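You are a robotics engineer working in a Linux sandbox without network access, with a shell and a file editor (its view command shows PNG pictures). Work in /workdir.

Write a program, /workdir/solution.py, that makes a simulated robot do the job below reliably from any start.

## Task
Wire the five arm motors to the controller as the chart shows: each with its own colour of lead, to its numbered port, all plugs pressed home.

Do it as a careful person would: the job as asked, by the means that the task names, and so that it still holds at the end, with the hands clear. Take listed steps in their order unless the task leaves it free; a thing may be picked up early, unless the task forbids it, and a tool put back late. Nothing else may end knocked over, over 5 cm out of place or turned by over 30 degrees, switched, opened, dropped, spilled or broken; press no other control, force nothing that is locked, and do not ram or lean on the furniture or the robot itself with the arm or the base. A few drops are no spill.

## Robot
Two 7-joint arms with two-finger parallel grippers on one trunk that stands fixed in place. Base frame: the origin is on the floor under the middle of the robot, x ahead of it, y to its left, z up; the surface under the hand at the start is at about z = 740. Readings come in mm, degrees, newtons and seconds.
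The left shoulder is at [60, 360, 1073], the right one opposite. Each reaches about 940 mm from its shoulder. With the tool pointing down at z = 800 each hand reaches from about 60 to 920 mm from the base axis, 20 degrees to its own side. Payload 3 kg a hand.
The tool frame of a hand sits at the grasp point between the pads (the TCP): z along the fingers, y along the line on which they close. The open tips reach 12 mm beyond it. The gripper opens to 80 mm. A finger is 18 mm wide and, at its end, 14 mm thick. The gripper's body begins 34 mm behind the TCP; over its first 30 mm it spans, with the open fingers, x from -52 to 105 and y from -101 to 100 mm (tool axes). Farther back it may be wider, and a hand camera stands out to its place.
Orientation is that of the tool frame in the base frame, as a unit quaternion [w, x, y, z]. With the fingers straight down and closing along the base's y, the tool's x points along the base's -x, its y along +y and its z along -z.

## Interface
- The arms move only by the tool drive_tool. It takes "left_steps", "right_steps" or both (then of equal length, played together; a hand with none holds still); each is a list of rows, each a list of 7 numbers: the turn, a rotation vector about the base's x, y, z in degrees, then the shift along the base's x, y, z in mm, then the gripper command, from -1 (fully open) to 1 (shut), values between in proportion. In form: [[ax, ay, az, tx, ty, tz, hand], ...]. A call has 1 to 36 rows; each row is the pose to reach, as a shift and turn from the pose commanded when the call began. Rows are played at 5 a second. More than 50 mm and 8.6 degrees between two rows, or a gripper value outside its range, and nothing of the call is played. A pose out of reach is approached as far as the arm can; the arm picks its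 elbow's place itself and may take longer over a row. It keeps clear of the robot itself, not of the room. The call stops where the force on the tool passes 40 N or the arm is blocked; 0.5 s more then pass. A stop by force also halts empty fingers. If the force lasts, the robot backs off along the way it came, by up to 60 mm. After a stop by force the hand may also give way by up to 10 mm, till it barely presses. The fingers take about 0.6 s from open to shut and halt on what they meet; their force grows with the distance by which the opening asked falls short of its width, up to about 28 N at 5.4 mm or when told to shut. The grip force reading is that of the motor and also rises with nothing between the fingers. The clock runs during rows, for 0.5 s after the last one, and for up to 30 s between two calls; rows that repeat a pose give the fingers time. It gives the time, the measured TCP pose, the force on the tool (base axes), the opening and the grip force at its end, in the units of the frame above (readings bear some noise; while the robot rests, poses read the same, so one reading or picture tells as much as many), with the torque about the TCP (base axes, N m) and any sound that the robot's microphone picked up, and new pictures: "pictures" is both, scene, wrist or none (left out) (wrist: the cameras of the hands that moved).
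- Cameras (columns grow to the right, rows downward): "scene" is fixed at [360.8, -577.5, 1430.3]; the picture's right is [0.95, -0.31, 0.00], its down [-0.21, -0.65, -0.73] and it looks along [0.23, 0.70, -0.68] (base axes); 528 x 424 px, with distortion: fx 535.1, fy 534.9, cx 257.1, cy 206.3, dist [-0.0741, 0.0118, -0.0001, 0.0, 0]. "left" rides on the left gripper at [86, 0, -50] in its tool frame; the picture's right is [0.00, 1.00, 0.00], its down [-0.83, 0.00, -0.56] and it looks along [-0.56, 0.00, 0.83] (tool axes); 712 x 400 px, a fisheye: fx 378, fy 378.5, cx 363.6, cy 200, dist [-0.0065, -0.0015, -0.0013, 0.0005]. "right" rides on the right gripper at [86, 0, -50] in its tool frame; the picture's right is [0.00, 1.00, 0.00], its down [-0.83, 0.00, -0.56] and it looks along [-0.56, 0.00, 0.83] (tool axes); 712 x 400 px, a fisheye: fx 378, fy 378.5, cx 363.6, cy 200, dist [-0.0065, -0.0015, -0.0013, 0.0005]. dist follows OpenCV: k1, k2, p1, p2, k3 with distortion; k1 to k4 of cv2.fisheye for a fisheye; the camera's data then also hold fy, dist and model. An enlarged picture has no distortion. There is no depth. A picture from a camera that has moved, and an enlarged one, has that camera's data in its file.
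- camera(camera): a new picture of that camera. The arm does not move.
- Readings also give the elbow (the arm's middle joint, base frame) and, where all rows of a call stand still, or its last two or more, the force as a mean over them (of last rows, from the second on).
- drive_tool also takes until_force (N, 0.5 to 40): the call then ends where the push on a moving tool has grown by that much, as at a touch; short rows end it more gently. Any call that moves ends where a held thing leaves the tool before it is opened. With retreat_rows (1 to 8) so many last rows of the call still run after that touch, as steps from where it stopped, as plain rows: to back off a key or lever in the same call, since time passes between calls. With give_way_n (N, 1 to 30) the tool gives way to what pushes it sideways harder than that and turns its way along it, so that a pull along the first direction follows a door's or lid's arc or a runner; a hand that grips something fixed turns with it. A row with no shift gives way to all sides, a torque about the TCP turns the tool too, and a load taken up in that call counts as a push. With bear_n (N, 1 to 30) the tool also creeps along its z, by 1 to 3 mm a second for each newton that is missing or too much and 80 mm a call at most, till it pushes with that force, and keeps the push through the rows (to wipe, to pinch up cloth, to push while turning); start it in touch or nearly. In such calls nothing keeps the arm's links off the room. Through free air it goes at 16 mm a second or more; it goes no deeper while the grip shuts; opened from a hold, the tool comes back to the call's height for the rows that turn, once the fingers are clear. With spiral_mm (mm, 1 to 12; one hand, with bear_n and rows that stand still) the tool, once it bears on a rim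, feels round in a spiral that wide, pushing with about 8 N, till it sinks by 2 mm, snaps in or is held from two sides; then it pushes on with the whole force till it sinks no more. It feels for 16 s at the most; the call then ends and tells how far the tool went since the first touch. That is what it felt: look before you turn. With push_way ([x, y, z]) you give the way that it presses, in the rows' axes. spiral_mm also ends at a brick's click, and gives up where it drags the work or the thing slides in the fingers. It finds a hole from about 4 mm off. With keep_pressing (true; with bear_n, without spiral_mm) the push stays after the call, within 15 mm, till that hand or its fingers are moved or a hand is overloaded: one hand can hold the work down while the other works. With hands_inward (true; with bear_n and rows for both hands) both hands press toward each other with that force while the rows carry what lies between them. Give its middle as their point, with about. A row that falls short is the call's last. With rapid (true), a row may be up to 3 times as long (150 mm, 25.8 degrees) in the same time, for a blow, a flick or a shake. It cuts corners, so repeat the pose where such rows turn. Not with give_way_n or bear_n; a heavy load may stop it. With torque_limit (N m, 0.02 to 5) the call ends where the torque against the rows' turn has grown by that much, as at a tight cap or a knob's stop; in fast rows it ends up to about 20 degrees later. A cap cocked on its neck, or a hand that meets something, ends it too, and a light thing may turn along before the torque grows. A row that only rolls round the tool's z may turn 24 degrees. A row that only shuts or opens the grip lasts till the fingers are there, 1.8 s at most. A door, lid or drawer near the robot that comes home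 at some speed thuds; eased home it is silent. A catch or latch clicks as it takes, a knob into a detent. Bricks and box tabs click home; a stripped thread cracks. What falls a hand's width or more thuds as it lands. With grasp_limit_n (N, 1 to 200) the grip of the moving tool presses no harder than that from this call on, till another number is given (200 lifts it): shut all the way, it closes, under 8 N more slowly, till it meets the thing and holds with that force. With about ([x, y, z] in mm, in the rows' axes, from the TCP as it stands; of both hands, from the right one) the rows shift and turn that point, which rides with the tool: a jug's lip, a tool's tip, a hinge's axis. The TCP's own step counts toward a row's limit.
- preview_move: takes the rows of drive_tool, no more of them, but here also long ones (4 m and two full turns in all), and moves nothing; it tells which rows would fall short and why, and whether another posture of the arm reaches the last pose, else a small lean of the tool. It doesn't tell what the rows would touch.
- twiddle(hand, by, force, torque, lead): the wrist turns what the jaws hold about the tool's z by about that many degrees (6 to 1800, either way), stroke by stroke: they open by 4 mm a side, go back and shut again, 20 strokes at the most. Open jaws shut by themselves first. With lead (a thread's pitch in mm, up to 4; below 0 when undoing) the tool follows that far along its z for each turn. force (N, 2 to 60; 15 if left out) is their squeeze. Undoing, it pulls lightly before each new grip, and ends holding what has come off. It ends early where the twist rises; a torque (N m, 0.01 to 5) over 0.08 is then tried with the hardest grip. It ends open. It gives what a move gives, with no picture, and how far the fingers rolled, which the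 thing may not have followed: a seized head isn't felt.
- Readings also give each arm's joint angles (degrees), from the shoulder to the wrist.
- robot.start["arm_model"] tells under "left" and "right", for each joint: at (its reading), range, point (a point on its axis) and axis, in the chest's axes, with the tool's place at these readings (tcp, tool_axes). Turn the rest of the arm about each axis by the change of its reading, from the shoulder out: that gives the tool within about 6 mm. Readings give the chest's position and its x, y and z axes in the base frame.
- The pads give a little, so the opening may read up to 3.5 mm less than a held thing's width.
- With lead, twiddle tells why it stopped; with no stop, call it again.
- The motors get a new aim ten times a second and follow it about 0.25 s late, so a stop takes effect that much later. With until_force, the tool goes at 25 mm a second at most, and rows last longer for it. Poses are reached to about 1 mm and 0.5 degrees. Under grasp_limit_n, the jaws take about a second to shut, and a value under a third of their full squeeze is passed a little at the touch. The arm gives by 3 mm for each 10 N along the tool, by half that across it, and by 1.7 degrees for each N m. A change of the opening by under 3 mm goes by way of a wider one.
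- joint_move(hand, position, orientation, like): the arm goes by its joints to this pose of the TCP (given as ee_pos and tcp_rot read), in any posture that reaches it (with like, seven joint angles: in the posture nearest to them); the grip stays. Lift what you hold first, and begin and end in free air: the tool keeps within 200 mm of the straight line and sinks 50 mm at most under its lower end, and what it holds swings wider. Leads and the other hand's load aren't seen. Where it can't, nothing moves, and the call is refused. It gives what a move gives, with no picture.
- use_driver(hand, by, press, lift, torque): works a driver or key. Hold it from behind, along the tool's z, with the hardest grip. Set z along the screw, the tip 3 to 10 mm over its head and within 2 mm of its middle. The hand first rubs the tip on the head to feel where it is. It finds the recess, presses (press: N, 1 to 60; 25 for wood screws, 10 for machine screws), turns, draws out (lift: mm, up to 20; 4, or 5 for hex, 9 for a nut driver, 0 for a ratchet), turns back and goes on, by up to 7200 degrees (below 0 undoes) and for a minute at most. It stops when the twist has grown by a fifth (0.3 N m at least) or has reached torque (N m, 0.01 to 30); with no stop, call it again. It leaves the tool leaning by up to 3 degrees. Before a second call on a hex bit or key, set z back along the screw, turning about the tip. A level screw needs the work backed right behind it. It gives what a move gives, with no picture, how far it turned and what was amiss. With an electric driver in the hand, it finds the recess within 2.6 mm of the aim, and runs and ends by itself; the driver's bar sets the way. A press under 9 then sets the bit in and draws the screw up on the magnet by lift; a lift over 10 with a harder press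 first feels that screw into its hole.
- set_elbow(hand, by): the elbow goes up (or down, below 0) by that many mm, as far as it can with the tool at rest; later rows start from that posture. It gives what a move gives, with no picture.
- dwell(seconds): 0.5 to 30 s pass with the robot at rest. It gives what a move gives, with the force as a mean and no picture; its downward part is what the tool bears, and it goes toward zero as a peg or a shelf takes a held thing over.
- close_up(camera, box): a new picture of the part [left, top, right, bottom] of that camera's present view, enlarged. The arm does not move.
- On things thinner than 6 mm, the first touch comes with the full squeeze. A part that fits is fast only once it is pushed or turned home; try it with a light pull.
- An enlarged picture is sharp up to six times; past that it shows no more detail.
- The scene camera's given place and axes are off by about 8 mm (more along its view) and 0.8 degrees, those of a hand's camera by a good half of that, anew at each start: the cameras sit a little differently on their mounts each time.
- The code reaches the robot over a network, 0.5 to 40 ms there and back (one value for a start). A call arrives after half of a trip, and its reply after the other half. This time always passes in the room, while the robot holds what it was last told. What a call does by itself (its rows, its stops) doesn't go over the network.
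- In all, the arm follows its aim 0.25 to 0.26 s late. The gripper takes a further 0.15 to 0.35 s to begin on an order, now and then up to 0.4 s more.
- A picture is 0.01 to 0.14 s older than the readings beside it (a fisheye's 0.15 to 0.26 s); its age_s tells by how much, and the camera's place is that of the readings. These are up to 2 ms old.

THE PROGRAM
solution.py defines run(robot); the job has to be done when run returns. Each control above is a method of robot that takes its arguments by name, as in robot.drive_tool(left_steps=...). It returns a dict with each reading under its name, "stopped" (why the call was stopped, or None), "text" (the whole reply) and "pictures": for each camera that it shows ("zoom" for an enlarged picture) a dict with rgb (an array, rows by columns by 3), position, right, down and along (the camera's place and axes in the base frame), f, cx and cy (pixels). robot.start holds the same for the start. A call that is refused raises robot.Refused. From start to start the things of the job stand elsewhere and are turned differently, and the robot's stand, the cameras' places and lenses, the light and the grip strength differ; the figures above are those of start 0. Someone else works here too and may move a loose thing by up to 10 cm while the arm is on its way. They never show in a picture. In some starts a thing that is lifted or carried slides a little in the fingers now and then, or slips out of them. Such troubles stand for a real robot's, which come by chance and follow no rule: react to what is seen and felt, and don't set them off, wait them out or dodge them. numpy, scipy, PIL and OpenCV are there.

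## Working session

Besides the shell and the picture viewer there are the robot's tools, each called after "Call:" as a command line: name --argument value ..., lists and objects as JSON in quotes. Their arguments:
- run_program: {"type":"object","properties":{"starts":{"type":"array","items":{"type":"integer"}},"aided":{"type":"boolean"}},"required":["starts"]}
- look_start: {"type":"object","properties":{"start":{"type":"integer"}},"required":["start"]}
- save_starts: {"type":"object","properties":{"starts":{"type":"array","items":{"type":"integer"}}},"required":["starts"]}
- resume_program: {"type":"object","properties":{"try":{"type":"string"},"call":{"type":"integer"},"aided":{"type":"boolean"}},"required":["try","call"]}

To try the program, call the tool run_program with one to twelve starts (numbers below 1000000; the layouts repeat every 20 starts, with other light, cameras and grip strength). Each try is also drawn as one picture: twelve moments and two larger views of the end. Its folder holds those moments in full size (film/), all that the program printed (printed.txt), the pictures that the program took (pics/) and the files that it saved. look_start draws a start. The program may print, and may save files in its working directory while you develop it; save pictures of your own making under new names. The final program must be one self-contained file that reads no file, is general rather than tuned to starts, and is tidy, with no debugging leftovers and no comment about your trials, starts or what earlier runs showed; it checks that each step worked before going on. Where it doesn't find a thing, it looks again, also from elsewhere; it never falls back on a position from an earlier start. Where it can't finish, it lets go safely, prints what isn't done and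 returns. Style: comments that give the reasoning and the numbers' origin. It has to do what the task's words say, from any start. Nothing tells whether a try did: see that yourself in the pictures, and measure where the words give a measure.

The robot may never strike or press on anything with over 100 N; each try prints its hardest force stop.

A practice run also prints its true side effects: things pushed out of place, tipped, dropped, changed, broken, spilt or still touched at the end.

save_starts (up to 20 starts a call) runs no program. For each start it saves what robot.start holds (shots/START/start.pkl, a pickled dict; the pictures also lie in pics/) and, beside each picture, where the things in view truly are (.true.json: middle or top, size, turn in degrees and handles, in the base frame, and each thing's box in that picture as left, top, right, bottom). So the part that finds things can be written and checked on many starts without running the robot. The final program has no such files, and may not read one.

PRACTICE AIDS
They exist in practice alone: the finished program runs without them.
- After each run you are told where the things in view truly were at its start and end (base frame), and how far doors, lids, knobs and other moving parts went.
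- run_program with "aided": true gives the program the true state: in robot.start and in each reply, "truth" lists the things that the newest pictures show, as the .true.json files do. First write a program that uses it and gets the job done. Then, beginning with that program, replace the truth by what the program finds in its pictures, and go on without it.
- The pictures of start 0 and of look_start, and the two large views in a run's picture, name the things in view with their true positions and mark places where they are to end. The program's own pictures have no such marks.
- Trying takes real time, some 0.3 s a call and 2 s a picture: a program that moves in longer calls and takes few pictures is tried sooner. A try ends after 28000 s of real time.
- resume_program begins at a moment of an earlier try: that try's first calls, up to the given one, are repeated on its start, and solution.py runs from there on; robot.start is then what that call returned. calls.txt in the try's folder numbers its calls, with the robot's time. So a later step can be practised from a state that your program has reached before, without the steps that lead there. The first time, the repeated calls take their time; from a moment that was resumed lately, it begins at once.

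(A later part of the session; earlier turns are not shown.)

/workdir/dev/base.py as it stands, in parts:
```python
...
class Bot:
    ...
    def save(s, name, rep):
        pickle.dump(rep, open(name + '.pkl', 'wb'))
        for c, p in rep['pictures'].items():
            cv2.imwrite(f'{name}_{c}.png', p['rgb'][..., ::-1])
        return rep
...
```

Call:
run_program --starts '[401,405,406,409,417,418]'

```text
start 401: the program ran to its end; ended at 813 s after 416 calls; force stops 0; side effects: none; picture: runs/042_start401/film.png
truly, at the start (base frame, mm): red motor lead middle [628.0, 295.0, 743.0]; red plug middle [640.0, 211.0, 746.0], turned 24.0 degrees; red plug middle [680.0, 229.0, 746.0], turned 24.0 degrees; yellow motor lead middle [640.0, -285.0, 743.0]; yellow plug middle [658.0, -202.0, 746.0], turned -28.0 degrees; yellow plug middle [697.0, -222.0, 746.0], turned -28.0 degrees; green motor lead middle [545.0, 248.0, 743.0]; green plug middle [483.0, 189.0, 746.0], turned -31.0 degrees; green plug middle [521.0, 167.0, 746.0], turned -31.0 degrees; blue motor lead middle [524.0, -267.0, 743.0]; blue plug middle [478.0, -196.0, 746.0], turned 19.0 degrees; blue plug middle [519.0, -182.0, 746.0], turned 19.0 degrees; white motor lead middle [764.0, 297.0, 743.0]; white plug middle [729.0, 219.0, 746.0], turned -9.0 degrees; white plug middle [772.0, 212.0, 746.0], turned -9.0 degrees; rumpled club t-shirt middle [610.0, -521.0, 777.0]
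truly, at the end (base frame, mm): red motor lead middle [638.0, 83.0, 821.0]; red plug middle [690.0, 52.0, 798.0], turned -90.0 degrees; red plug middle [581.0, 114.0, 798.0], turned -90.0 degrees; yellow motor lead middle [648.0, 3.0, 848.0]; yellow plug middle [581.0, 52.0, 798.0], turned 89.0 degrees; yellow plug middle [690.0, -72.0, 798.0], turned 89.0 degrees; green motor lead middle [645.0, 42.0, 850.0]; green plug middle [581.0, -10.0, 798.0], turned -90.0 degrees; green plug middle [690.0, 114.0, 798.0], turned -90.0 degrees; blue motor lead middle [643.0, -86.0, 865.0]; blue plug middle [581.0, -72.0, 798.0], turned 90.0 degrees; blue plug middle [690.0, -134.0, 798.0], turned 90.0 degrees; white motor lead middle [648.0, -83.0, 832.0]; white plug middle [690.0, -10.0, 798.0], turned -90.0 degrees; white plug middle [581.0, -134.0, 798.0], turned 89.0 degrees; rumpled club t-shirt middle [610.0, -521.0, 777.0]
red lead: a plug slipped from the fingers
Done: SHOULDER by the yellow lead to port 4
Done: ELBOW by the green lead to port 1
Done: GRIPPER by the white lead to port 3
Done: WAIST by the red lead to port 2
Done: WRIST by the blue lead to port 5

start 405: the program ran to its end; ended at 763 s after 377 calls; force stops 0; side effects: none; picture: runs/042_start405/film.png
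truly, at the start (base frame, mm): red motor lead middle [678.0, 332.0, 743.0]; red plug middle [630.0, 262.0, 746.0], turned -19.0 degrees; red plug middle [671.0, 247.0, 746.0], turned -19.0 degrees; yellow motor lead middle [714.0, -243.0, 743.0]; yellow plug middle [672.0, -169.0, 746.0], turned 14.0 degrees; yellow plug middle [715.0, -158.0, 746.0], turned 14.0 degrees; green motor lead middle [471.0, 292.0, 743.0]; green plug middle [455.0, 208.0, 746.0], turned 4.0 degrees; green plug middle [499.0, 212.0, 746.0], turned 4.0 degrees; blue motor lead middle [576.0, -264.0, 743.0]; blue plug middle [541.0, -187.0, 746.0], turned 10.0 degrees; blue plug middle [584.0, -179.0, 746.0], turned 10.0 degrees; white motor lead middle [807.0, 240.0, 743.0]; white plug middle [753.0, 177.0, 746.0], turned -29.0 degrees; white plug middle [792.0, 155.0, 746.0], turned -30.0 degrees; wiring chart middle [922.0, 26.0, 873.0], turned -91.0 degrees
truly, at the end (base frame, mm): red motor lead middle [628.0, 122.0, 868.0]; red plug middle [581.0, 164.0, 798.0], turned -90.0 degrees; red plug middle [690.0, 102.0, 798.0], turned -90.0 degrees; yellow motor lead middle [642.0, 47.0, 820.0]; yellow plug middle [690.0, -22.0, 798.0], turned 89.0 degrees; yellow plug middle [581.0, 102.0, 798.0], turned -89.0 degrees; green motor lead middle [642.0, 92.0, 811.0]; green plug middle [690.0, 164.0, 798.0], turned -90.0 degrees; green plug middle [581.0, 40.0, 798.0], turned -90.0 degrees; blue motor lead middle [621.0, -49.0, 831.0]; blue plug middle [690.0, -84.0, 798.0], turned 90.0 degrees; blue plug middle [581.0, -22.0, 798.0], turned 90.0 degrees; white motor lead middle [621.0, -11.0, 821.0]; white plug middle [581.0, -84.0, 798.0], turned -89.0 degrees; white plug middle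 [690.0, 40.0, 798.0], turned 90.0 degrees; rumpled club t-shirt middle [610.0, -471.0, 777.0]
Done: SHOULDER by the yellow lead to port 4
Done: ELBOW by the green lead to port 1
Done: GRIPPER by the white lead to port 3
Done: WAIST by the red lead to port 2
Done: WRIST by the blue lead to port 5

start 406: the program ran to its end; ended at 773 s after 404 calls; force stops 0; side effects: none; picture: runs/042_start406/film.png
truly, at the start (base frame, mm): red motor lead middle [626.0, 261.0, 744.0]; red plug middle [632.0, 182.0, 746.0], turned 24.0 degrees; red plug middle [671.0, 184.0, 746.0], turned 16.0 degrees; yellow motor lead middle [708.0, -384.0, 743.0]; yellow plug middle [654.0, -318.0, 746.0], turned 24.0 degrees; yellow plug middle [695.0, -300.0, 746.0], turned 24.0 degrees; green motor lead middle [574.0, 241.0, 745.0]; green plug middle [542.0, 158.0, 746.0], turned -8.0 degrees; green plug middle [586.0, 161.0, 746.0], turned -8.0 degrees; blue motor lead middle [595.0, -353.0, 743.0]; blue plug middle [560.0, -275.0, 746.0], turned 9.0 degrees; blue plug middle [604.0, -268.0, 746.0], turned 9.0 degrees; white motor lead middle [730.0, 288.0, 743.0]; white plug middle [710.0, 206.0, 746.0], turned 2.0 degrees; white plug middle [754.0, 207.0, 746.0], turned 2.0 degrees; rumpled club t-shirt middle [610.0, -571.0, 777.0]
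truly, at the end (base frame, mm): red motor lead middle [614.0, 19.0, 849.0]; red plug middle [581.0, 64.0, 798.0], turned 91.0 degrees; red plug middle [690.0, 2.0, 798.0], turned 90.0 degrees; yellow motor lead middle [650.0, -46.0, 847.0]; yellow plug middle [581.0, 2.0, 798.0], turned 90.0 degrees; yellow plug middle [690.0, -122.0, 798.0], turned 90.0 degrees; green motor lead middle [621.0, 8.0, 842.0]; green plug middle [690.0, 64.0, 798.0], turned -90.0 degrees; green plug middle [581.0, -60.0, 798.0], turned -90.0 degrees; blue motor lead middle [623.0, -150.0, 830.0]; blue plug middle [690.0, -183.0, 798.0], turned 90.0 degrees; blue plug middle [581.0, -122.0, 798.0], turned 89.0 degrees; white motor lead middle [649.0, -133.0, 831.0]; white plug middle [690.0, -59.0, 798.0], turned -90.0 degrees; white plug middle [581.0, -184.0, 798.0], turned 89.0 degrees; rumpled club t-shirt middle [610.0, -571.0, 777.0]
Done: SHOULDER by the yellow lead to port 4
Done: ELBOW by the green lead to port 1
Done: GRIPPER by the white lead to port 3
Done: WAIST by the red lead to port 2
Done: WRIST by the blue lead to port 5

start 409: the program ran to its end; ended at 761 s after 373 calls; force stops 0; side effects: none; picture: runs/042_start409/film.png
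truly, at the start (base frame, mm): red motor lead middle [665.0, 310.0, 743.0]; red plug middle [639.0, 229.0, 746.0], turned -3.0 degrees; red plug middle [683.0, 227.0, 746.0], turned -3.0 degrees; yellow motor lead middle [739.0, -236.0, 743.0]; yellow plug middle [700.0, -160.0, 746.0], turned 12.0 degrees; yellow plug middle [743.0, -151.0, 746.0], turned 12.0 degrees; green motor lead middle [477.0, 276.0, 743.0]; green plug middle [427.0, 208.0, 746.0], turned -21.0 degrees; green plug middle [468.0, 192.0, 746.0], turned -21.0 degrees; blue motor lead middle [452.0, -145.0, 743.0]; blue plug middle [434.0, -61.0, 746.0], turned -3.0 degrees; blue plug middle [478.0, -64.0, 746.0], turned -3.0 degrees; white motor lead middle [813.0, 316.0, 743.0]; white plug middle [762.0, 249.0, 746.0], turned -22.0 degrees; white plug middle [803.0, 232.0, 746.0], turned -22.0 degrees; rumpled club t-shirt middle [610.0, -471.0, 777.0]
truly, at the end (base frame, mm): red motor lead middle [629.0, 119.0, 867.0]; red plug middle [581.0, 164.0, 798.0], turned -90.0 degrees; red plug middle [690.0, 102.0, 798.0], turned -90.0 degrees; yellow motor lead middle [647.0, 50.0, 825.0]; yellow plug middle [690.0, -22.0, 798.0], turned 90.0 degrees; yellow plug middle [581.0, 102.0, 798.0], turned -90.0 degrees; green motor lead middle [638.0, 100.0, 861.0]; green plug middle [581.0, 40.0, 798.0], turned -90.0 degrees; green plug middle [690.0, 164.0, 798.0], turned -90.0 degrees; blue motor lead middle [643.0, -36.0, 864.0]; blue plug middle [581.0, -22.0, 798.0], turned 90.0 degrees; blue plug middle [690.0, -84.0, 798.0], turned 90.0 degrees; white motor lead middle [637.0, -24.0, 862.0]; white plug middle [581.0, -84.0, 798.0], turned -90.0 degrees; white plug middle [690.0, 40.0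, 798.0], turned -90.0 degrees; rumpled club t-shirt middle [610.0, -471.0, 777.0]
Done: SHOULDER by the yellow lead to port 4
Done: ELBOW by the green lead to port 1
Done: GRIPPER by the white lead to port 3
Done: WAIST by the red lead to port 2
Done: WRIST by the blue lead to port 5

start 417: the program ran to its end; ended at 858 s after 415 calls; force stops 0; side effects: none; picture: runs/042_start417/film.png
truly, at the start (base frame, mm): red motor lead middle [676.0, 364.0, 743.0]; red plug middle [678.0, 279.0, 746.0], turned 17.0 degrees; red plug middle [720.0, 292.0, 746.0], turned 16.0 degrees; yellow motor lead middle [791.0, -263.0, 743.0]; yellow plug middle [767.0, -182.0, 746.0], turned 1.0 degrees; yellow plug middle [811.0, -181.0, 746.0], turned 1.0 degrees; green motor lead middle [509.0, 212.0, 743.0]; green plug middle [496.0, 129.0, 746.0], turned 6.0 degrees; green plug middle [540.0, 133.0, 746.0], turned 6.0 degrees; blue motor lead middle [490.0, -129.0, 743.0]; blue plug middle [484.0, -45.0, 746.0], turned -11.0 degrees; blue plug middle [527.0, -53.0, 746.0], turned -11.0 degrees; white motor lead middle [782.0, 290.0, 743.0]; white plug middle [792.0, 205.0, 746.0], turned 22.0 degrees; white plug middle [833.0, 222.0, 746.0], turned 22.0 degrees; wiring chart middle [944.0, -74.0, 873.0], turned -87.0 degrees
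truly, at the end (base frame, mm): red motor lead middle [684.0, 130.0, 817.0]; red plug middle [740.0, 102.0, 798.0], turned -90.0 degrees; red plug middle [631.0, 164.0, 798.0], turned -89.0 degrees; yellow motor lead middle [696.0, 51.0, 826.0]; yellow plug middle [740.0, -22.0, 798.0], turned 90.0 degrees; yellow plug middle [631.0, 102.0, 798.0], turned -89.0 degrees; green motor lead middle [698.0, 89.0, 846.0]; green plug middle [631.0, 40.0, 798.0], turned -89.0 degrees; green plug middle [740.0, 164.0, 798.0], turned -90.0 degrees; blue motor lead middle [692.0, -36.0, 865.0]; blue plug middle [631.0, -22.0, 798.0], turned 90.0 degrees; blue plug middle [740.0, -84.0, 798.0], turned 90.0 degrees; white motor lead middle [682.0, -23.0, 821.0]; white plug middle [740.0, 40.0, 798.0], turned -90.0 degrees; white plug middle [631.0, -84.0, 798.0], turned -89.0 degrees; rumpled club t-shirt middle [660.0, -471.0, 777.0]
red lead: a plug slipped from the fingers
Done: SHOULDER by the yellow lead to port 4
Done: ELBOW by the green lead to port 1
Done: GRIPPER by the white lead to port 3
Done: WAIST by the red lead to port 2
Done: WRIST by the blue lead to port 5

start 418: the program ran to its end; ended at 907 s after 443 calls; force stops 0; side effects: none; picture: runs/042_start418/film.png
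truly, at the start (base frame, mm): red motor lead middle [692.0, 356.0, 743.0]; red plug middle [682.0, 272.0, 746.0], turned 8.0 degrees; red plug middle [725.0, 278.0, 746.0], turned 8.0 degrees; yellow motor lead middle [751.0, -262.0, 743.0]; yellow plug middle [771.0, -180.0, 746.0], turned -29.0 degrees; yellow plug middle [809.0, -201.0, 746.0], turned -29.0 degrees; green motor lead middle [523.0, 302.0, 743.0]; green plug middle [478.0, 230.0, 746.0], turned -17.0 degrees; green plug middle [520.0, 217.0, 746.0], turned -17.0 degrees; blue motor lead middle [647.0, -247.0, 743.0]; blue plug middle [642.0, -162.0, 746.0], turned -11.0 degrees; blue plug middle [685.0, -171.0, 746.0], turned -11.0 degrees; white motor lead middle [812.0, 334.0, 743.0]; white plug middle [768.0, 262.0, 746.0], turned -17.0 degrees; white plug middle [810.0, 249.0, 746.0], turned -17.0 degrees
truly, at the end (base frame, mm): red motor lead middle [678.0, 119.0, 866.0]; red plug middle [631.0, 164.0, 798.0], turned -90.0 degrees; red plug middle [740.0, 102.0, 798.0], turned -90.0 degrees; yellow motor lead middle [694.0, 47.0, 818.0]; yellow plug middle [740.0, -22.0, 798.0], turned 90.0 degrees; yellow plug middle [631.0, 103.0, 798.0], turned -89.0 degrees; green motor lead middle [686.0, 101.0, 860.0]; green plug middle [631.0, 40.0, 798.0], turned -89.0 degrees; green plug middle [740.0, 164.0, 798.0], turned -90.0 degrees; blue motor lead middle [673.0, -49.0, 831.0]; blue plug middle [740.0, -83.0, 798.0], turned 90.0 degrees; blue plug middle [631.0, -22.0, 798.0], turned 91.0 degrees; white motor lead middle [695.0, -31.0, 817.0]; white plug middle [740.0, 41.0, 798.0], turned -90.0 degrees; white plug middle [631.0, -84.0, 798.0], turned 90.0 degrees; rumpled club t-shirt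 middle [660.0, -471.0, 777.0]
yellow lead: a plug slipped from the fingers
green lead: a plug slipped from the fingers
white lead: the side grip is not true
red lead: a plug slipped from the fingers
Done: SHOULDER by the yellow lead to port 4
Done: ELBOW by the green lead to port 1
Done: GRIPPER by the white lead to port 3
Done: WAIST by the red lead to port 2
Done: WRIST by the blue lead to port 5
```

View /workdir/runs/042_start418/film.png

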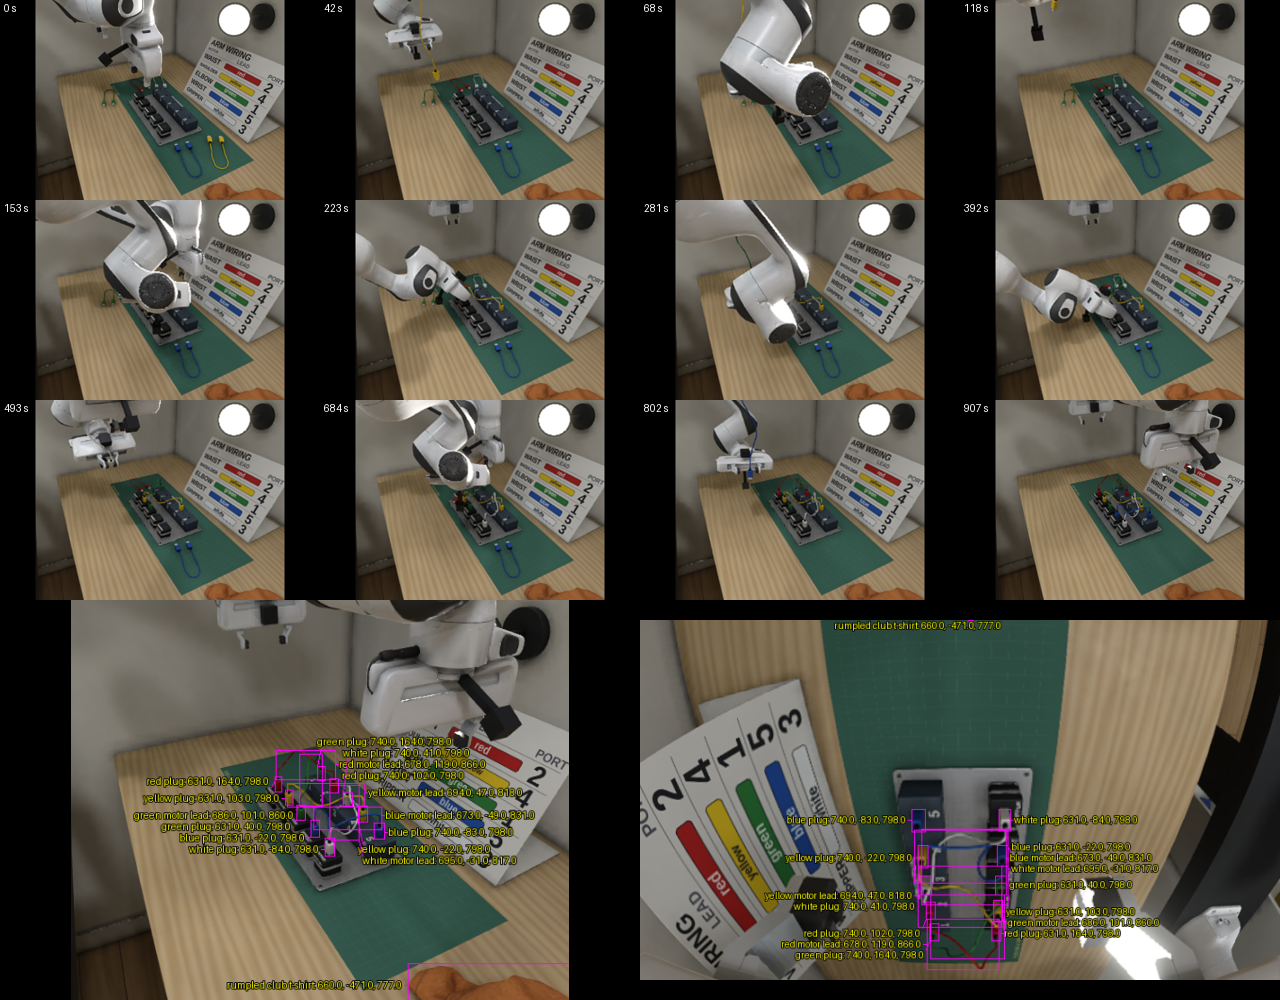

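```bash
cd /workdir; head -c 1500 runs/042_start418/calls.txt; echo; for s in 401 417 418; do echo == $s; grep -n -i -E "left the|leaves|slip|stopp|thud" runs/042_start$s/calls.txt | cut -c1-260 | head -20; done; ls runs/042_start418 runs/042_start418/pics | head -30
```

```text
1 0.0 s camera
2 0.1 s camera
3 2.6 s drive_tool
4 2.6 s close_up
5 2.6 s close_up
6 5.0 s drive_tool
7 5.0 s close_up
8 5.0 s camera
9 5.0 s close_up
10 5.1 s camera
11 9.2 s drive_tool
12 9.2 s close_up
13 9.2 s close_up
14 14.0 s drive_tool
15 15.4 s joint_move
16 15.4 s camera
17 15.9 s camera
18 19.5 s drive_tool
19 19.5 s camera
20 23.1 s drive_tool
21 25.2 s drive_tool
22 26.4 s drive_tool
23 33.5 s drive_tool
24 35.5 s dwell
25 35.5 s close_up
26 42.2 s dwell
27 42.2 s close_up
28 47.7 s drive_tool
29 49.4 s dwell
30 49.4 s close_up
31 51.4 s drive_tool
32 53.1 s dwell
33 53.1 s close_up
34 56.3 s drive_tool
35 57.6 s drive_tool
36 61.4 s drive_tool
37 62.5 s drive_tool
38 66.2 s drive_tool
39 67.9 s joint_move
40 69.9 s dwell
41 69.9 s close_up
42 81.9 s dwell
43 81.9 s close_up
44 92.2 s dwell
45 92.2 s close_up
46 95.8 s drive_tool
47 97.5 s dwell
48 97.5 s close_up
49 100.5 s drive_tool
50 101.9 s drive_tool
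51 104.2 s drive_tool
52 105.1 s drive_tool
53 105.1 s close_up
54 107.5 s drive_tool
55 109.5 s drive_tool
56 110.6 s drive_tool
57 111.7 s drive_tool
58 113.4 s drive_tool
59 117.5 s drive_tool
60 119.5 s dwell
61 119.5 s close_up
62 130.3 s dwell
63 130.3 s close_up
64 136.3 s drive_tool
65 137.3 s dwell
66 137.3 s close_up
67 139.1 s drive_tool
68 140.5 s dwell
69 140.5 s close_up
70 143.6 s drive_tool
71 144.9 s drive_tool
72 144.9 s close_up
73 150.6 s drive_tool
74 153.1 s drive_tool
75 153.1 s close_up
76 153.3 s close_up
77 155.4 s drive_tool
78 156.6
== 401
== 417
== 418
runs/042_start418:
calls.txt
film
film.png
pics
printed.txt
solution.py

runs/042_start418/pics:
000_left.json
000_left.png
000_right.json
000_right.png
000_scene.json
000_scene.png
001_left.json
001_left.png
002_right.json
002_right.png
004_zoom.json
004_zoom.png
005_zoom.json
005_zoom.png
007_zoom.json
007_zoom.png
008_left.json
008_left.png
010_zoom.json
010_zoom.png
011_right.json
```

Call:
run_program --starts '[500,502,508,510,514,515]'

```text
start 500: the program ran to its end; ended at 739 s after 371 calls; force stops 0; side effects: none; picture: runs/043_start500/film.png
truly, at the start (base frame, mm): red motor lead middle [683.0, 361.0, 743.0]; red plug middle [641.0, 288.0, 746.0], turned -14.0 degrees; red plug middle [684.0, 277.0, 746.0], turned -15.0 degrees; yellow motor lead middle [700.0, -257.0, 743.0]; yellow plug middle [644.0, -192.0, 746.0], turned 26.0 degrees; yellow plug middle [684.0, -173.0, 746.0], turned 26.0 degrees; green motor lead middle [502.0, 362.0, 743.0]; green plug middle [510.0, 278.0, 746.0], turned 21.0 degrees; green plug middle [551.0, 293.0, 746.0], turned 20.0 degrees; blue motor lead middle [529.0, -159.0, 743.0]; blue plug middle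 [465.0, -104.0, 746.0], turned 35.0 degrees; blue plug middle [501.0, -79.0, 746.0], turned 35.0 degrees; white motor lead middle [779.0, 315.0, 743.0]; white plug middle [777.0, 230.0, 746.0], turned 14.0 degrees; white plug middle [820.0, 241.0, 746.0], turned 14.0 degrees; wiring chart middle [859.0, -21.0, 873.0], turned -90.0 degrees
truly, at the end (base frame, mm): red motor lead middle [627.0, 121.0, 868.0]; red plug middle [581.0, 164.0, 798.0], turned -90.0 degrees; red plug middle [690.0, 102.0, 798.0], turned -90.0 degrees; yellow motor lead middle [644.0, 49.0, 822.0]; yellow plug middle [690.0, -22.0, 798.0], turned 89.0 degrees; yellow plug middle [581.0, 102.0, 798.0], turned -90.0 degrees; green motor lead middle [631.0, 101.0, 821.0]; green plug middle [690.0, 164.0, 798.0], turned -91.0 degrees; green plug middle [581.0, 40.0, 798.0], turned -90.0 degrees; blue motor lead middle [645.0, -26.0, 854.0]; blue plug middle [581.0, -22.0, 798.0], turned 89.0 degrees; blue plug middle [690.0, -84.0, 798.0], turned 90.0 degrees; white motor lead middle [631.0, -23.0, 820.0]; white plug middle [690.0, 40.0, 798.0], turned -90.0 degrees; white plug middle [581.0, -84.0, 798.0], turned -90.0 degrees; rumpled club t-shirt middle [610.0, -471.0, 777.0]
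Done: SHOULDER by the yellow lead to port 4
Done: ELBOW by the green lead to port 1
Done: GRIPPER by the white lead to port 3
Done: WAIST by the red lead to port 2
Done: WRIST by the blue lead to port 5

start 502: the program ran to its end; ended at 811 s after 398 calls; force stops 0; side effects: none; picture: runs/043_start502/film.png
truly, at the start (base frame, mm): red motor lead middle [682.0, 320.0, 743.0]; red plug middle [632.0, 251.0, 746.0], turned -21.0 degrees; red plug middle [673.0, 235.0, 746.0], turned -21.0 degrees; yellow motor lead middle [659.0, -289.0, 743.0]; yellow plug middle [651.0, -205.0, 746.0], turned -10.0 degrees; yellow plug middle [695.0, -212.0, 746.0], turned -10.0 degrees; green motor lead middle [503.0, 325.0, 743.0]; green plug middle [488.0, 242.0, 746.0], turned 5.0 degrees; green plug middle [532.0, 246.0, 746.0], turned 5.0 degrees; blue motor lead middle [497.0, -192.0, 743.0]; blue plug middle [433.0, -136.0, 746.0], turned 34.0 degrees; blue plug middle [470.0, -111.0, 746.0], turned 34.0 degrees; white motor lead middle [807.0, 272.0, 743.0]; white plug middle [819.0, 188.0, 746.0], turned 24.0 degrees; white plug middle [860.0, 206.0, 746.0], turned 24.0 degrees; rumpled club t-shirt middle [610.0, -471.0, 777.0]
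truly, at the end (base frame, mm): red motor lead middle [631.0, 128.0, 869.0]; red plug middle [581.0, 165.0, 798.0], turned -91.0 degrees; red plug middle [690.0, 102.0, 798.0], turned -90.0 degrees; yellow motor lead middle [645.0, 50.0, 824.0]; yellow plug middle [690.0, -22.0, 798.0], turned 90.0 degrees; yellow plug middle [581.0, 102.0, 798.0], turned -91.0 degrees; green motor lead middle [646.0, 88.0, 847.0]; green plug middle [581.0, 40.0, 798.0], turned -90.0 degrees; green plug middle [690.0, 164.0, 798.0], turned -90.0 degrees; blue motor lead middle [641.0, -38.0, 866.0]; blue plug middle [581.0, -22.0, 798.0], turned 91.0 degrees; blue plug middle [690.0, -84.0, 798.0], turned 90.0 degrees; white motor lead middle [631.0, -22.0, 821.0]; white plug middle [690.0, 40.0, 798.0], turned -91.0 degrees; white plug middle [581.0, -84.0, 798.0], turned -90.0 degrees; rumpled club t-shirt middle [610.0, -471.0, 777.0]
green lead: a plug slipped from the fingers
Done: SHOULDER by the yellow lead to port 4
Done: ELBOW by the green lead to port 1
Done: GRIPPER by the white lead to port 3
Done: WAIST by the red lead to port 2
Done: WRIST by the blue lead to port 5

start 508: the program ran to its end; ended at 782 s after 382 calls; force stops 0; side effects: none; picture: runs/043_start508/film.png
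truly, at the start (base frame, mm): red motor lead middle [723.0, 244.0, 743.0]; red plug middle [687.0, 168.0, 746.0], turned -10.0 degrees; red plug middle [730.0, 159.0, 746.0], turned -9.0 degrees; yellow motor lead middle [749.0, -359.0, 743.0]; yellow plug middle [725.0, -278.0, 746.0], turned 1.0 degrees; yellow plug middle [769.0, -277.0, 746.0], turned 1.0 degrees; green motor lead middle [506.0, 137.0, 743.0]; green plug middle [466.0, 62.0, 746.0], turned -13.0 degrees; green plug middle [509.0, 52.0, 746.0], turned -13.0 degrees; blue motor lead middle [561.0, -277.0, 743.0]; blue plug middle [518.0, -204.0, 746.0], turned 16.0 degrees; blue plug middle [560.0, -192.0, 746.0], turned 16.0 degrees; white motor lead middle [777.0, 272.0, 744.0]; white plug middle [788.0, 188.0, 746.0], turned 23.0 degrees; white plug middle [828.0, 205.0, 746.0], turned 21.0 degrees; rumpled club t-shirt middle [660.0, -571.0, 777.0]
truly, at the end (base frame, mm): red motor lead middle [680.0, 22.0, 868.0]; red plug middle [631.0, 64.0, 798.0], turned -90.0 degrees; red plug middle [740.0, 2.0, 798.0], turned -90.0 degrees; yellow motor lead middle [698.0, -46.0, 849.0]; yellow plug middle [631.0, 2.0, 798.0], turned 89.0 degrees; yellow plug middle [740.0, -121.0, 798.0], turned 90.0 degrees; green motor lead middle [695.0, -10.0, 852.0]; green plug middle [631.0, -60.0, 798.0], turned -89.0 degrees; green plug middle [740.0, 64.0, 798.0], turned -90.0 degrees; blue motor lead middle [690.0, -143.0, 869.0]; blue plug middle [631.0, -122.0, 798.0], turned 90.0 degrees; blue plug middle [740.0, -183.0, 798.0], turned 90.0 degrees; white motor lead middle [698.0, -132.0, 831.0]; white plug middle [740.0, -59.0, 798.0], turned -90.0 degrees; white plug middle [631.0, -184.0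, 798.0], turned 90.0 degrees; rumpled club t-shirt middle [660.0, -571.0, 777.0]
Done: SHOULDER by the yellow lead to port 4
Done: ELBOW by the green lead to port 1
Done: GRIPPER by the white lead to port 3
Done: WAIST by the red lead to port 2
Done: WRIST by the blue lead to port 5

start 510: the program ran to its end; ended at 760 s after 379 calls; force stops 0; side effects: none; picture: runs/043_start510/film.png
truly, at the start (base frame, mm): red motor lead middle [653.0, 205.0, 743.0]; red plug middle [622.0, 126.0, 746.0], turned -6.0 degrees; red plug middle [666.0, 122.0, 746.0], turned -6.0 degrees; yellow motor lead middle [688.0, -367.0, 743.0]; yellow plug middle [689.0, -282.0, 746.0], turned -16.0 degrees; yellow plug middle [731.0, -294.0, 746.0], turned -16.0 degrees; green motor lead middle [403.0, 87.0, 743.0]; green plug middle [434.0, 8.0, 746.0], turned 37.0 degrees; green plug middle [469.0, 34.0, 746.0], turned 37.0 degrees; blue motor lead middle [563.0, -328.0, 743.0]; blue plug middle [521.0, -254.0, 746.0], turned 14.0 degrees; blue plug middle [564.0, -243.0, 746.0], turned 14.0 degrees; white motor lead middle [756.0, 228.0, 743.0]; white plug middle [761.0, 143.0, 746.0], turned 19.0 degrees; white plug middle [803.0, 157.0, 746.0], turned 18.0 degrees; wiring chart middle [871.0, -111.0, 873.0], turned -89.0 degrees
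truly, at the end (base frame, mm): red motor lead middle [630.0, 24.0, 869.0]; red plug middle [581.0, 64.0, 798.0], turned -89.0 degrees; red plug middle [690.0, 2.0, 798.0], turned -90.0 degrees; yellow motor lead middle [644.0, -49.0, 857.0]; yellow plug middle [581.0, 2.0, 798.0], turned 89.0 degrees; yellow plug middle [690.0, -122.0, 798.0], turned 90.0 degrees; green motor lead middle [635.0, 1.0, 862.0]; green plug middle [581.0, -60.0, 798.0], turned -90.0 degrees; green plug middle [690.0, 64.0, 798.0], turned -90.0 degrees; blue motor lead middle [644.0, -136.0, 865.0]; blue plug middle [581.0, -122.0, 798.0], turned 90.0 degrees; blue plug middle [690.0, -184.0, 798.0], turned 90.0 degrees; white motor lead middle [645.0, -128.0, 859.0]; white plug middle [581.0, -184.0, 798.0], turned 90.0 degrees; white plug middle [690.0, -59.0, 798.0], turned -90.0 degrees; rumpled club t-shirt middle [610.0, -571.0, 777.0]
Done: SHOULDER by the yellow lead to port 4
Done: ELBOW by the green lead to port 1
Done: GRIPPER by the white lead to port 3
Done: WAIST by the red lead to port 2
Done: WRIST by the blue lead to port 5

start 514: the program ran to its end; ended at 763 s after 365 calls; force stops 0; side effects: none; picture: runs/043_start514/film.png
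truly, at the start (base frame, mm): red motor lead middle [627.0, 222.0, 743.0]; red plug middle [630.0, 137.0, 746.0], turned 17.0 degrees; red plug middle [672.0, 150.0, 746.0], turned 17.0 degrees; yellow motor lead middle [629.0, -376.0, 743.0]; yellow plug middle [663.0, -298.0, 746.0], turned -39.0 degrees; yellow plug middle [698.0, -326.0, 746.0], turned -39.0 degrees; green motor lead middle [490.0, 134.0, 743.0]; green plug middle [429.0, 75.0, 746.0], turned -30.0 degrees; green plug middle [467.0, 52.0, 746.0], turned -31.0 degrees; blue motor lead middle [483.0, -304.0, 743.0]; blue plug middle [516.0, -226.0, 746.0], turned -38.0 degrees; blue plug middle [551.0, -253.0, 746.0], turned -38.0 degrees; white motor lead middle [770.0, 273.0, 743.0]; white plug middle [709.0, 214.0, 746.0], turned -30.0 degrees; white plug middle [747.0, 192.0, 746.0], turned -30.0 degrees; rumpled club t-shirt middle [610.0, -571.0, 777.0]
truly, at the end (base frame, mm): red motor lead middle [639.0, 35.0, 823.0]; red plug middle [690.0, 2.0, 798.0], turned -90.0 degrees; red plug middle [581.0, 64.0, 798.0], turned -90.0 degrees; yellow motor lead middle [648.0, -48.0, 852.0]; yellow plug middle [581.0, 2.0, 798.0], turned 90.0 degrees; yellow plug middle [690.0, -122.0, 798.0], turned 90.0 degrees; green motor lead middle [643.0, -7.0, 852.0]; green plug middle [581.0, -59.0, 798.0], turned -90.0 degrees; green plug middle [690.0, 64.0, 798.0], turned -89.0 degrees; blue motor lead middle [623.0, -150.0, 831.0]; blue plug middle [690.0, -183.0, 798.0], turned 90.0 degrees; blue plug middle [581.0, -122.0, 798.0], turned 90.0 degrees; white motor lead middle [649.0, -134.0, 832.0]; white plug middle [690.0, -60.0, 798.0], turned -90.0 degrees; white plug middle [581.0,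 -184.0, 798.0], turned 89.0 degrees; rumpled club t-shirt middle [610.0, -571.0, 777.0]
Done: SHOULDER by the yellow lead to port 4
Done: ELBOW by the green lead to port 1
Done: GRIPPER by the white lead to port 3
Done: WAIST by the red lead to port 2
Done: WRIST by the blue lead to port 5

start 515: the program ran to its end; ended at 772 s after 379 calls; force stops 0; side effects: none; picture: runs/043_start515/film.png
truly, at the start (base frame, mm): red motor lead middle [652.0, 370.0, 743.0]; red plug middle [623.0, 290.0, 746.0], turned -5.0 degrees; red plug middle [666.0, 286.0, 746.0], turned -5.0 degrees; yellow motor lead middle [761.0, -245.0, 743.0]; yellow plug middle [699.0, -186.0, 746.0], turned 31.0 degrees; yellow plug middle [737.0, -163.0, 746.0], turned 31.0 degrees; green motor lead middle [568.0, 337.0, 743.0]; green plug middle [515.0, 271.0, 746.0], turned -23.0 degrees; green plug middle [556.0, 253.0, 746.0], turned -23.0 degrees; blue motor lead middle [558.0, -270.0, 743.0]; blue plug middle [528.0, -190.0, 746.0], turned 6.0 degrees; blue plug middle [572.0, -186.0, 746.0], turned 6.0 degrees; white motor lead middle [754.0, 324.0, 743.0]; white plug middle [752.0, 239.0, 746.0], turned 14.0 degrees; white plug middle [794.0, 250.0, 746.0], turned 14.0 degrees; wiring chart middle [899.0, -39.0, 873.0], turned -83.0 degrees
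truly, at the end (base frame, mm): red motor lead middle [626.0, 118.0, 866.0]; red plug middle [581.0, 164.0, 798.0], turned -89.0 degrees; red plug middle [690.0, 102.0, 798.0], turned -90.0 degrees; yellow motor lead middle [644.0, 49.0, 823.0]; yellow plug middle [690.0, -22.0, 798.0], turned 90.0 degrees; yellow plug middle [581.0, 102.0, 798.0], turned -90.0 degrees; green motor lead middle [631.0, 101.0, 822.0]; green plug middle [690.0, 164.0, 798.0], turned -90.0 degrees; green plug middle [581.0, 40.0, 798.0], turned -90.0 degrees; blue motor lead middle [628.0, -45.0, 823.0]; blue plug middle [690.0, -84.0, 798.0], turned 90.0 degrees; blue plug middle [581.0, -22.0, 798.0], turned 90.0 degrees; white motor lead middle [631.0, -24.0, 819.0]; white plug middle [690.0, 40.0, 798.0], turned -90.0 degrees; white plug middle [581.0, -84.0, 798.0], turned -90.0 degrees; rumpled club t-shirt middle [610.0, -471.0, 777.0]
Done: SHOULDER by the yellow lead to port 4
Done: ELBOW by the green lead to port 1
Done: GRIPPER by the white lead to port 3
Done: WAIST by the red lead to port 2
Done: WRIST by the blue lead to port 5
```

```bash
cd /workdir; for d in runs/042_* runs/043_*; do cmp -s $d/solution.py solution.py && echo -n "same " ; s=${d##*_}; echo "$s runs: $(ls -d runs/*_$s | wc -l)"; done; ls runs/043_start500/film
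python3 - <<'EOF'
import glob
from PIL import Image, ImageDraw
ds=sorted(glob.glob('runs/042_*')+glob.glob('runs/043_*'))
W,H=400,321
m=Image.new('RGB',(4*W,3*H))
for k,d in enumerate(ds):
    fs=sorted(glob.glob(d+'/film/*scene*.png')) or sorted(glob.glob(d+'/film/*.png'))
    im=Image.open(fs[-1]).convert('RGB')
    if k==0: print(fs[-3:], im.size)
    im=im.resize((W,H)); ImageDraw.Draw(im).text((4,4),d[-3:],fill='yellow')
    m.paste(im,(k%4*W,k//4*H))
m.save('m.png')
EOF
```

```text
same start401 runs: 1
same start405 runs: 1
same start406 runs: 1
same start409 runs: 1
same start417 runs: 1
same start418 runs: 1
same start500 runs: 1
same start502 runs: 1
same start508 runs: 1
same start510 runs: 1
same start514 runs: 1
same start515 runs: 1
00_0s.png
01_25s.png
02_54s.png
03_108s.png
04_142s.png
05_182s.png
06_230s.png
07_285s.png
08_354s.png
09_490s.png
10_606s.png
11_739s.png
['runs/042_start401/film/09_549s.png', 'runs/042_start401/film/10_770s.png', 'runs/042_start401/film/11_813s.png'] (640, 400)
```

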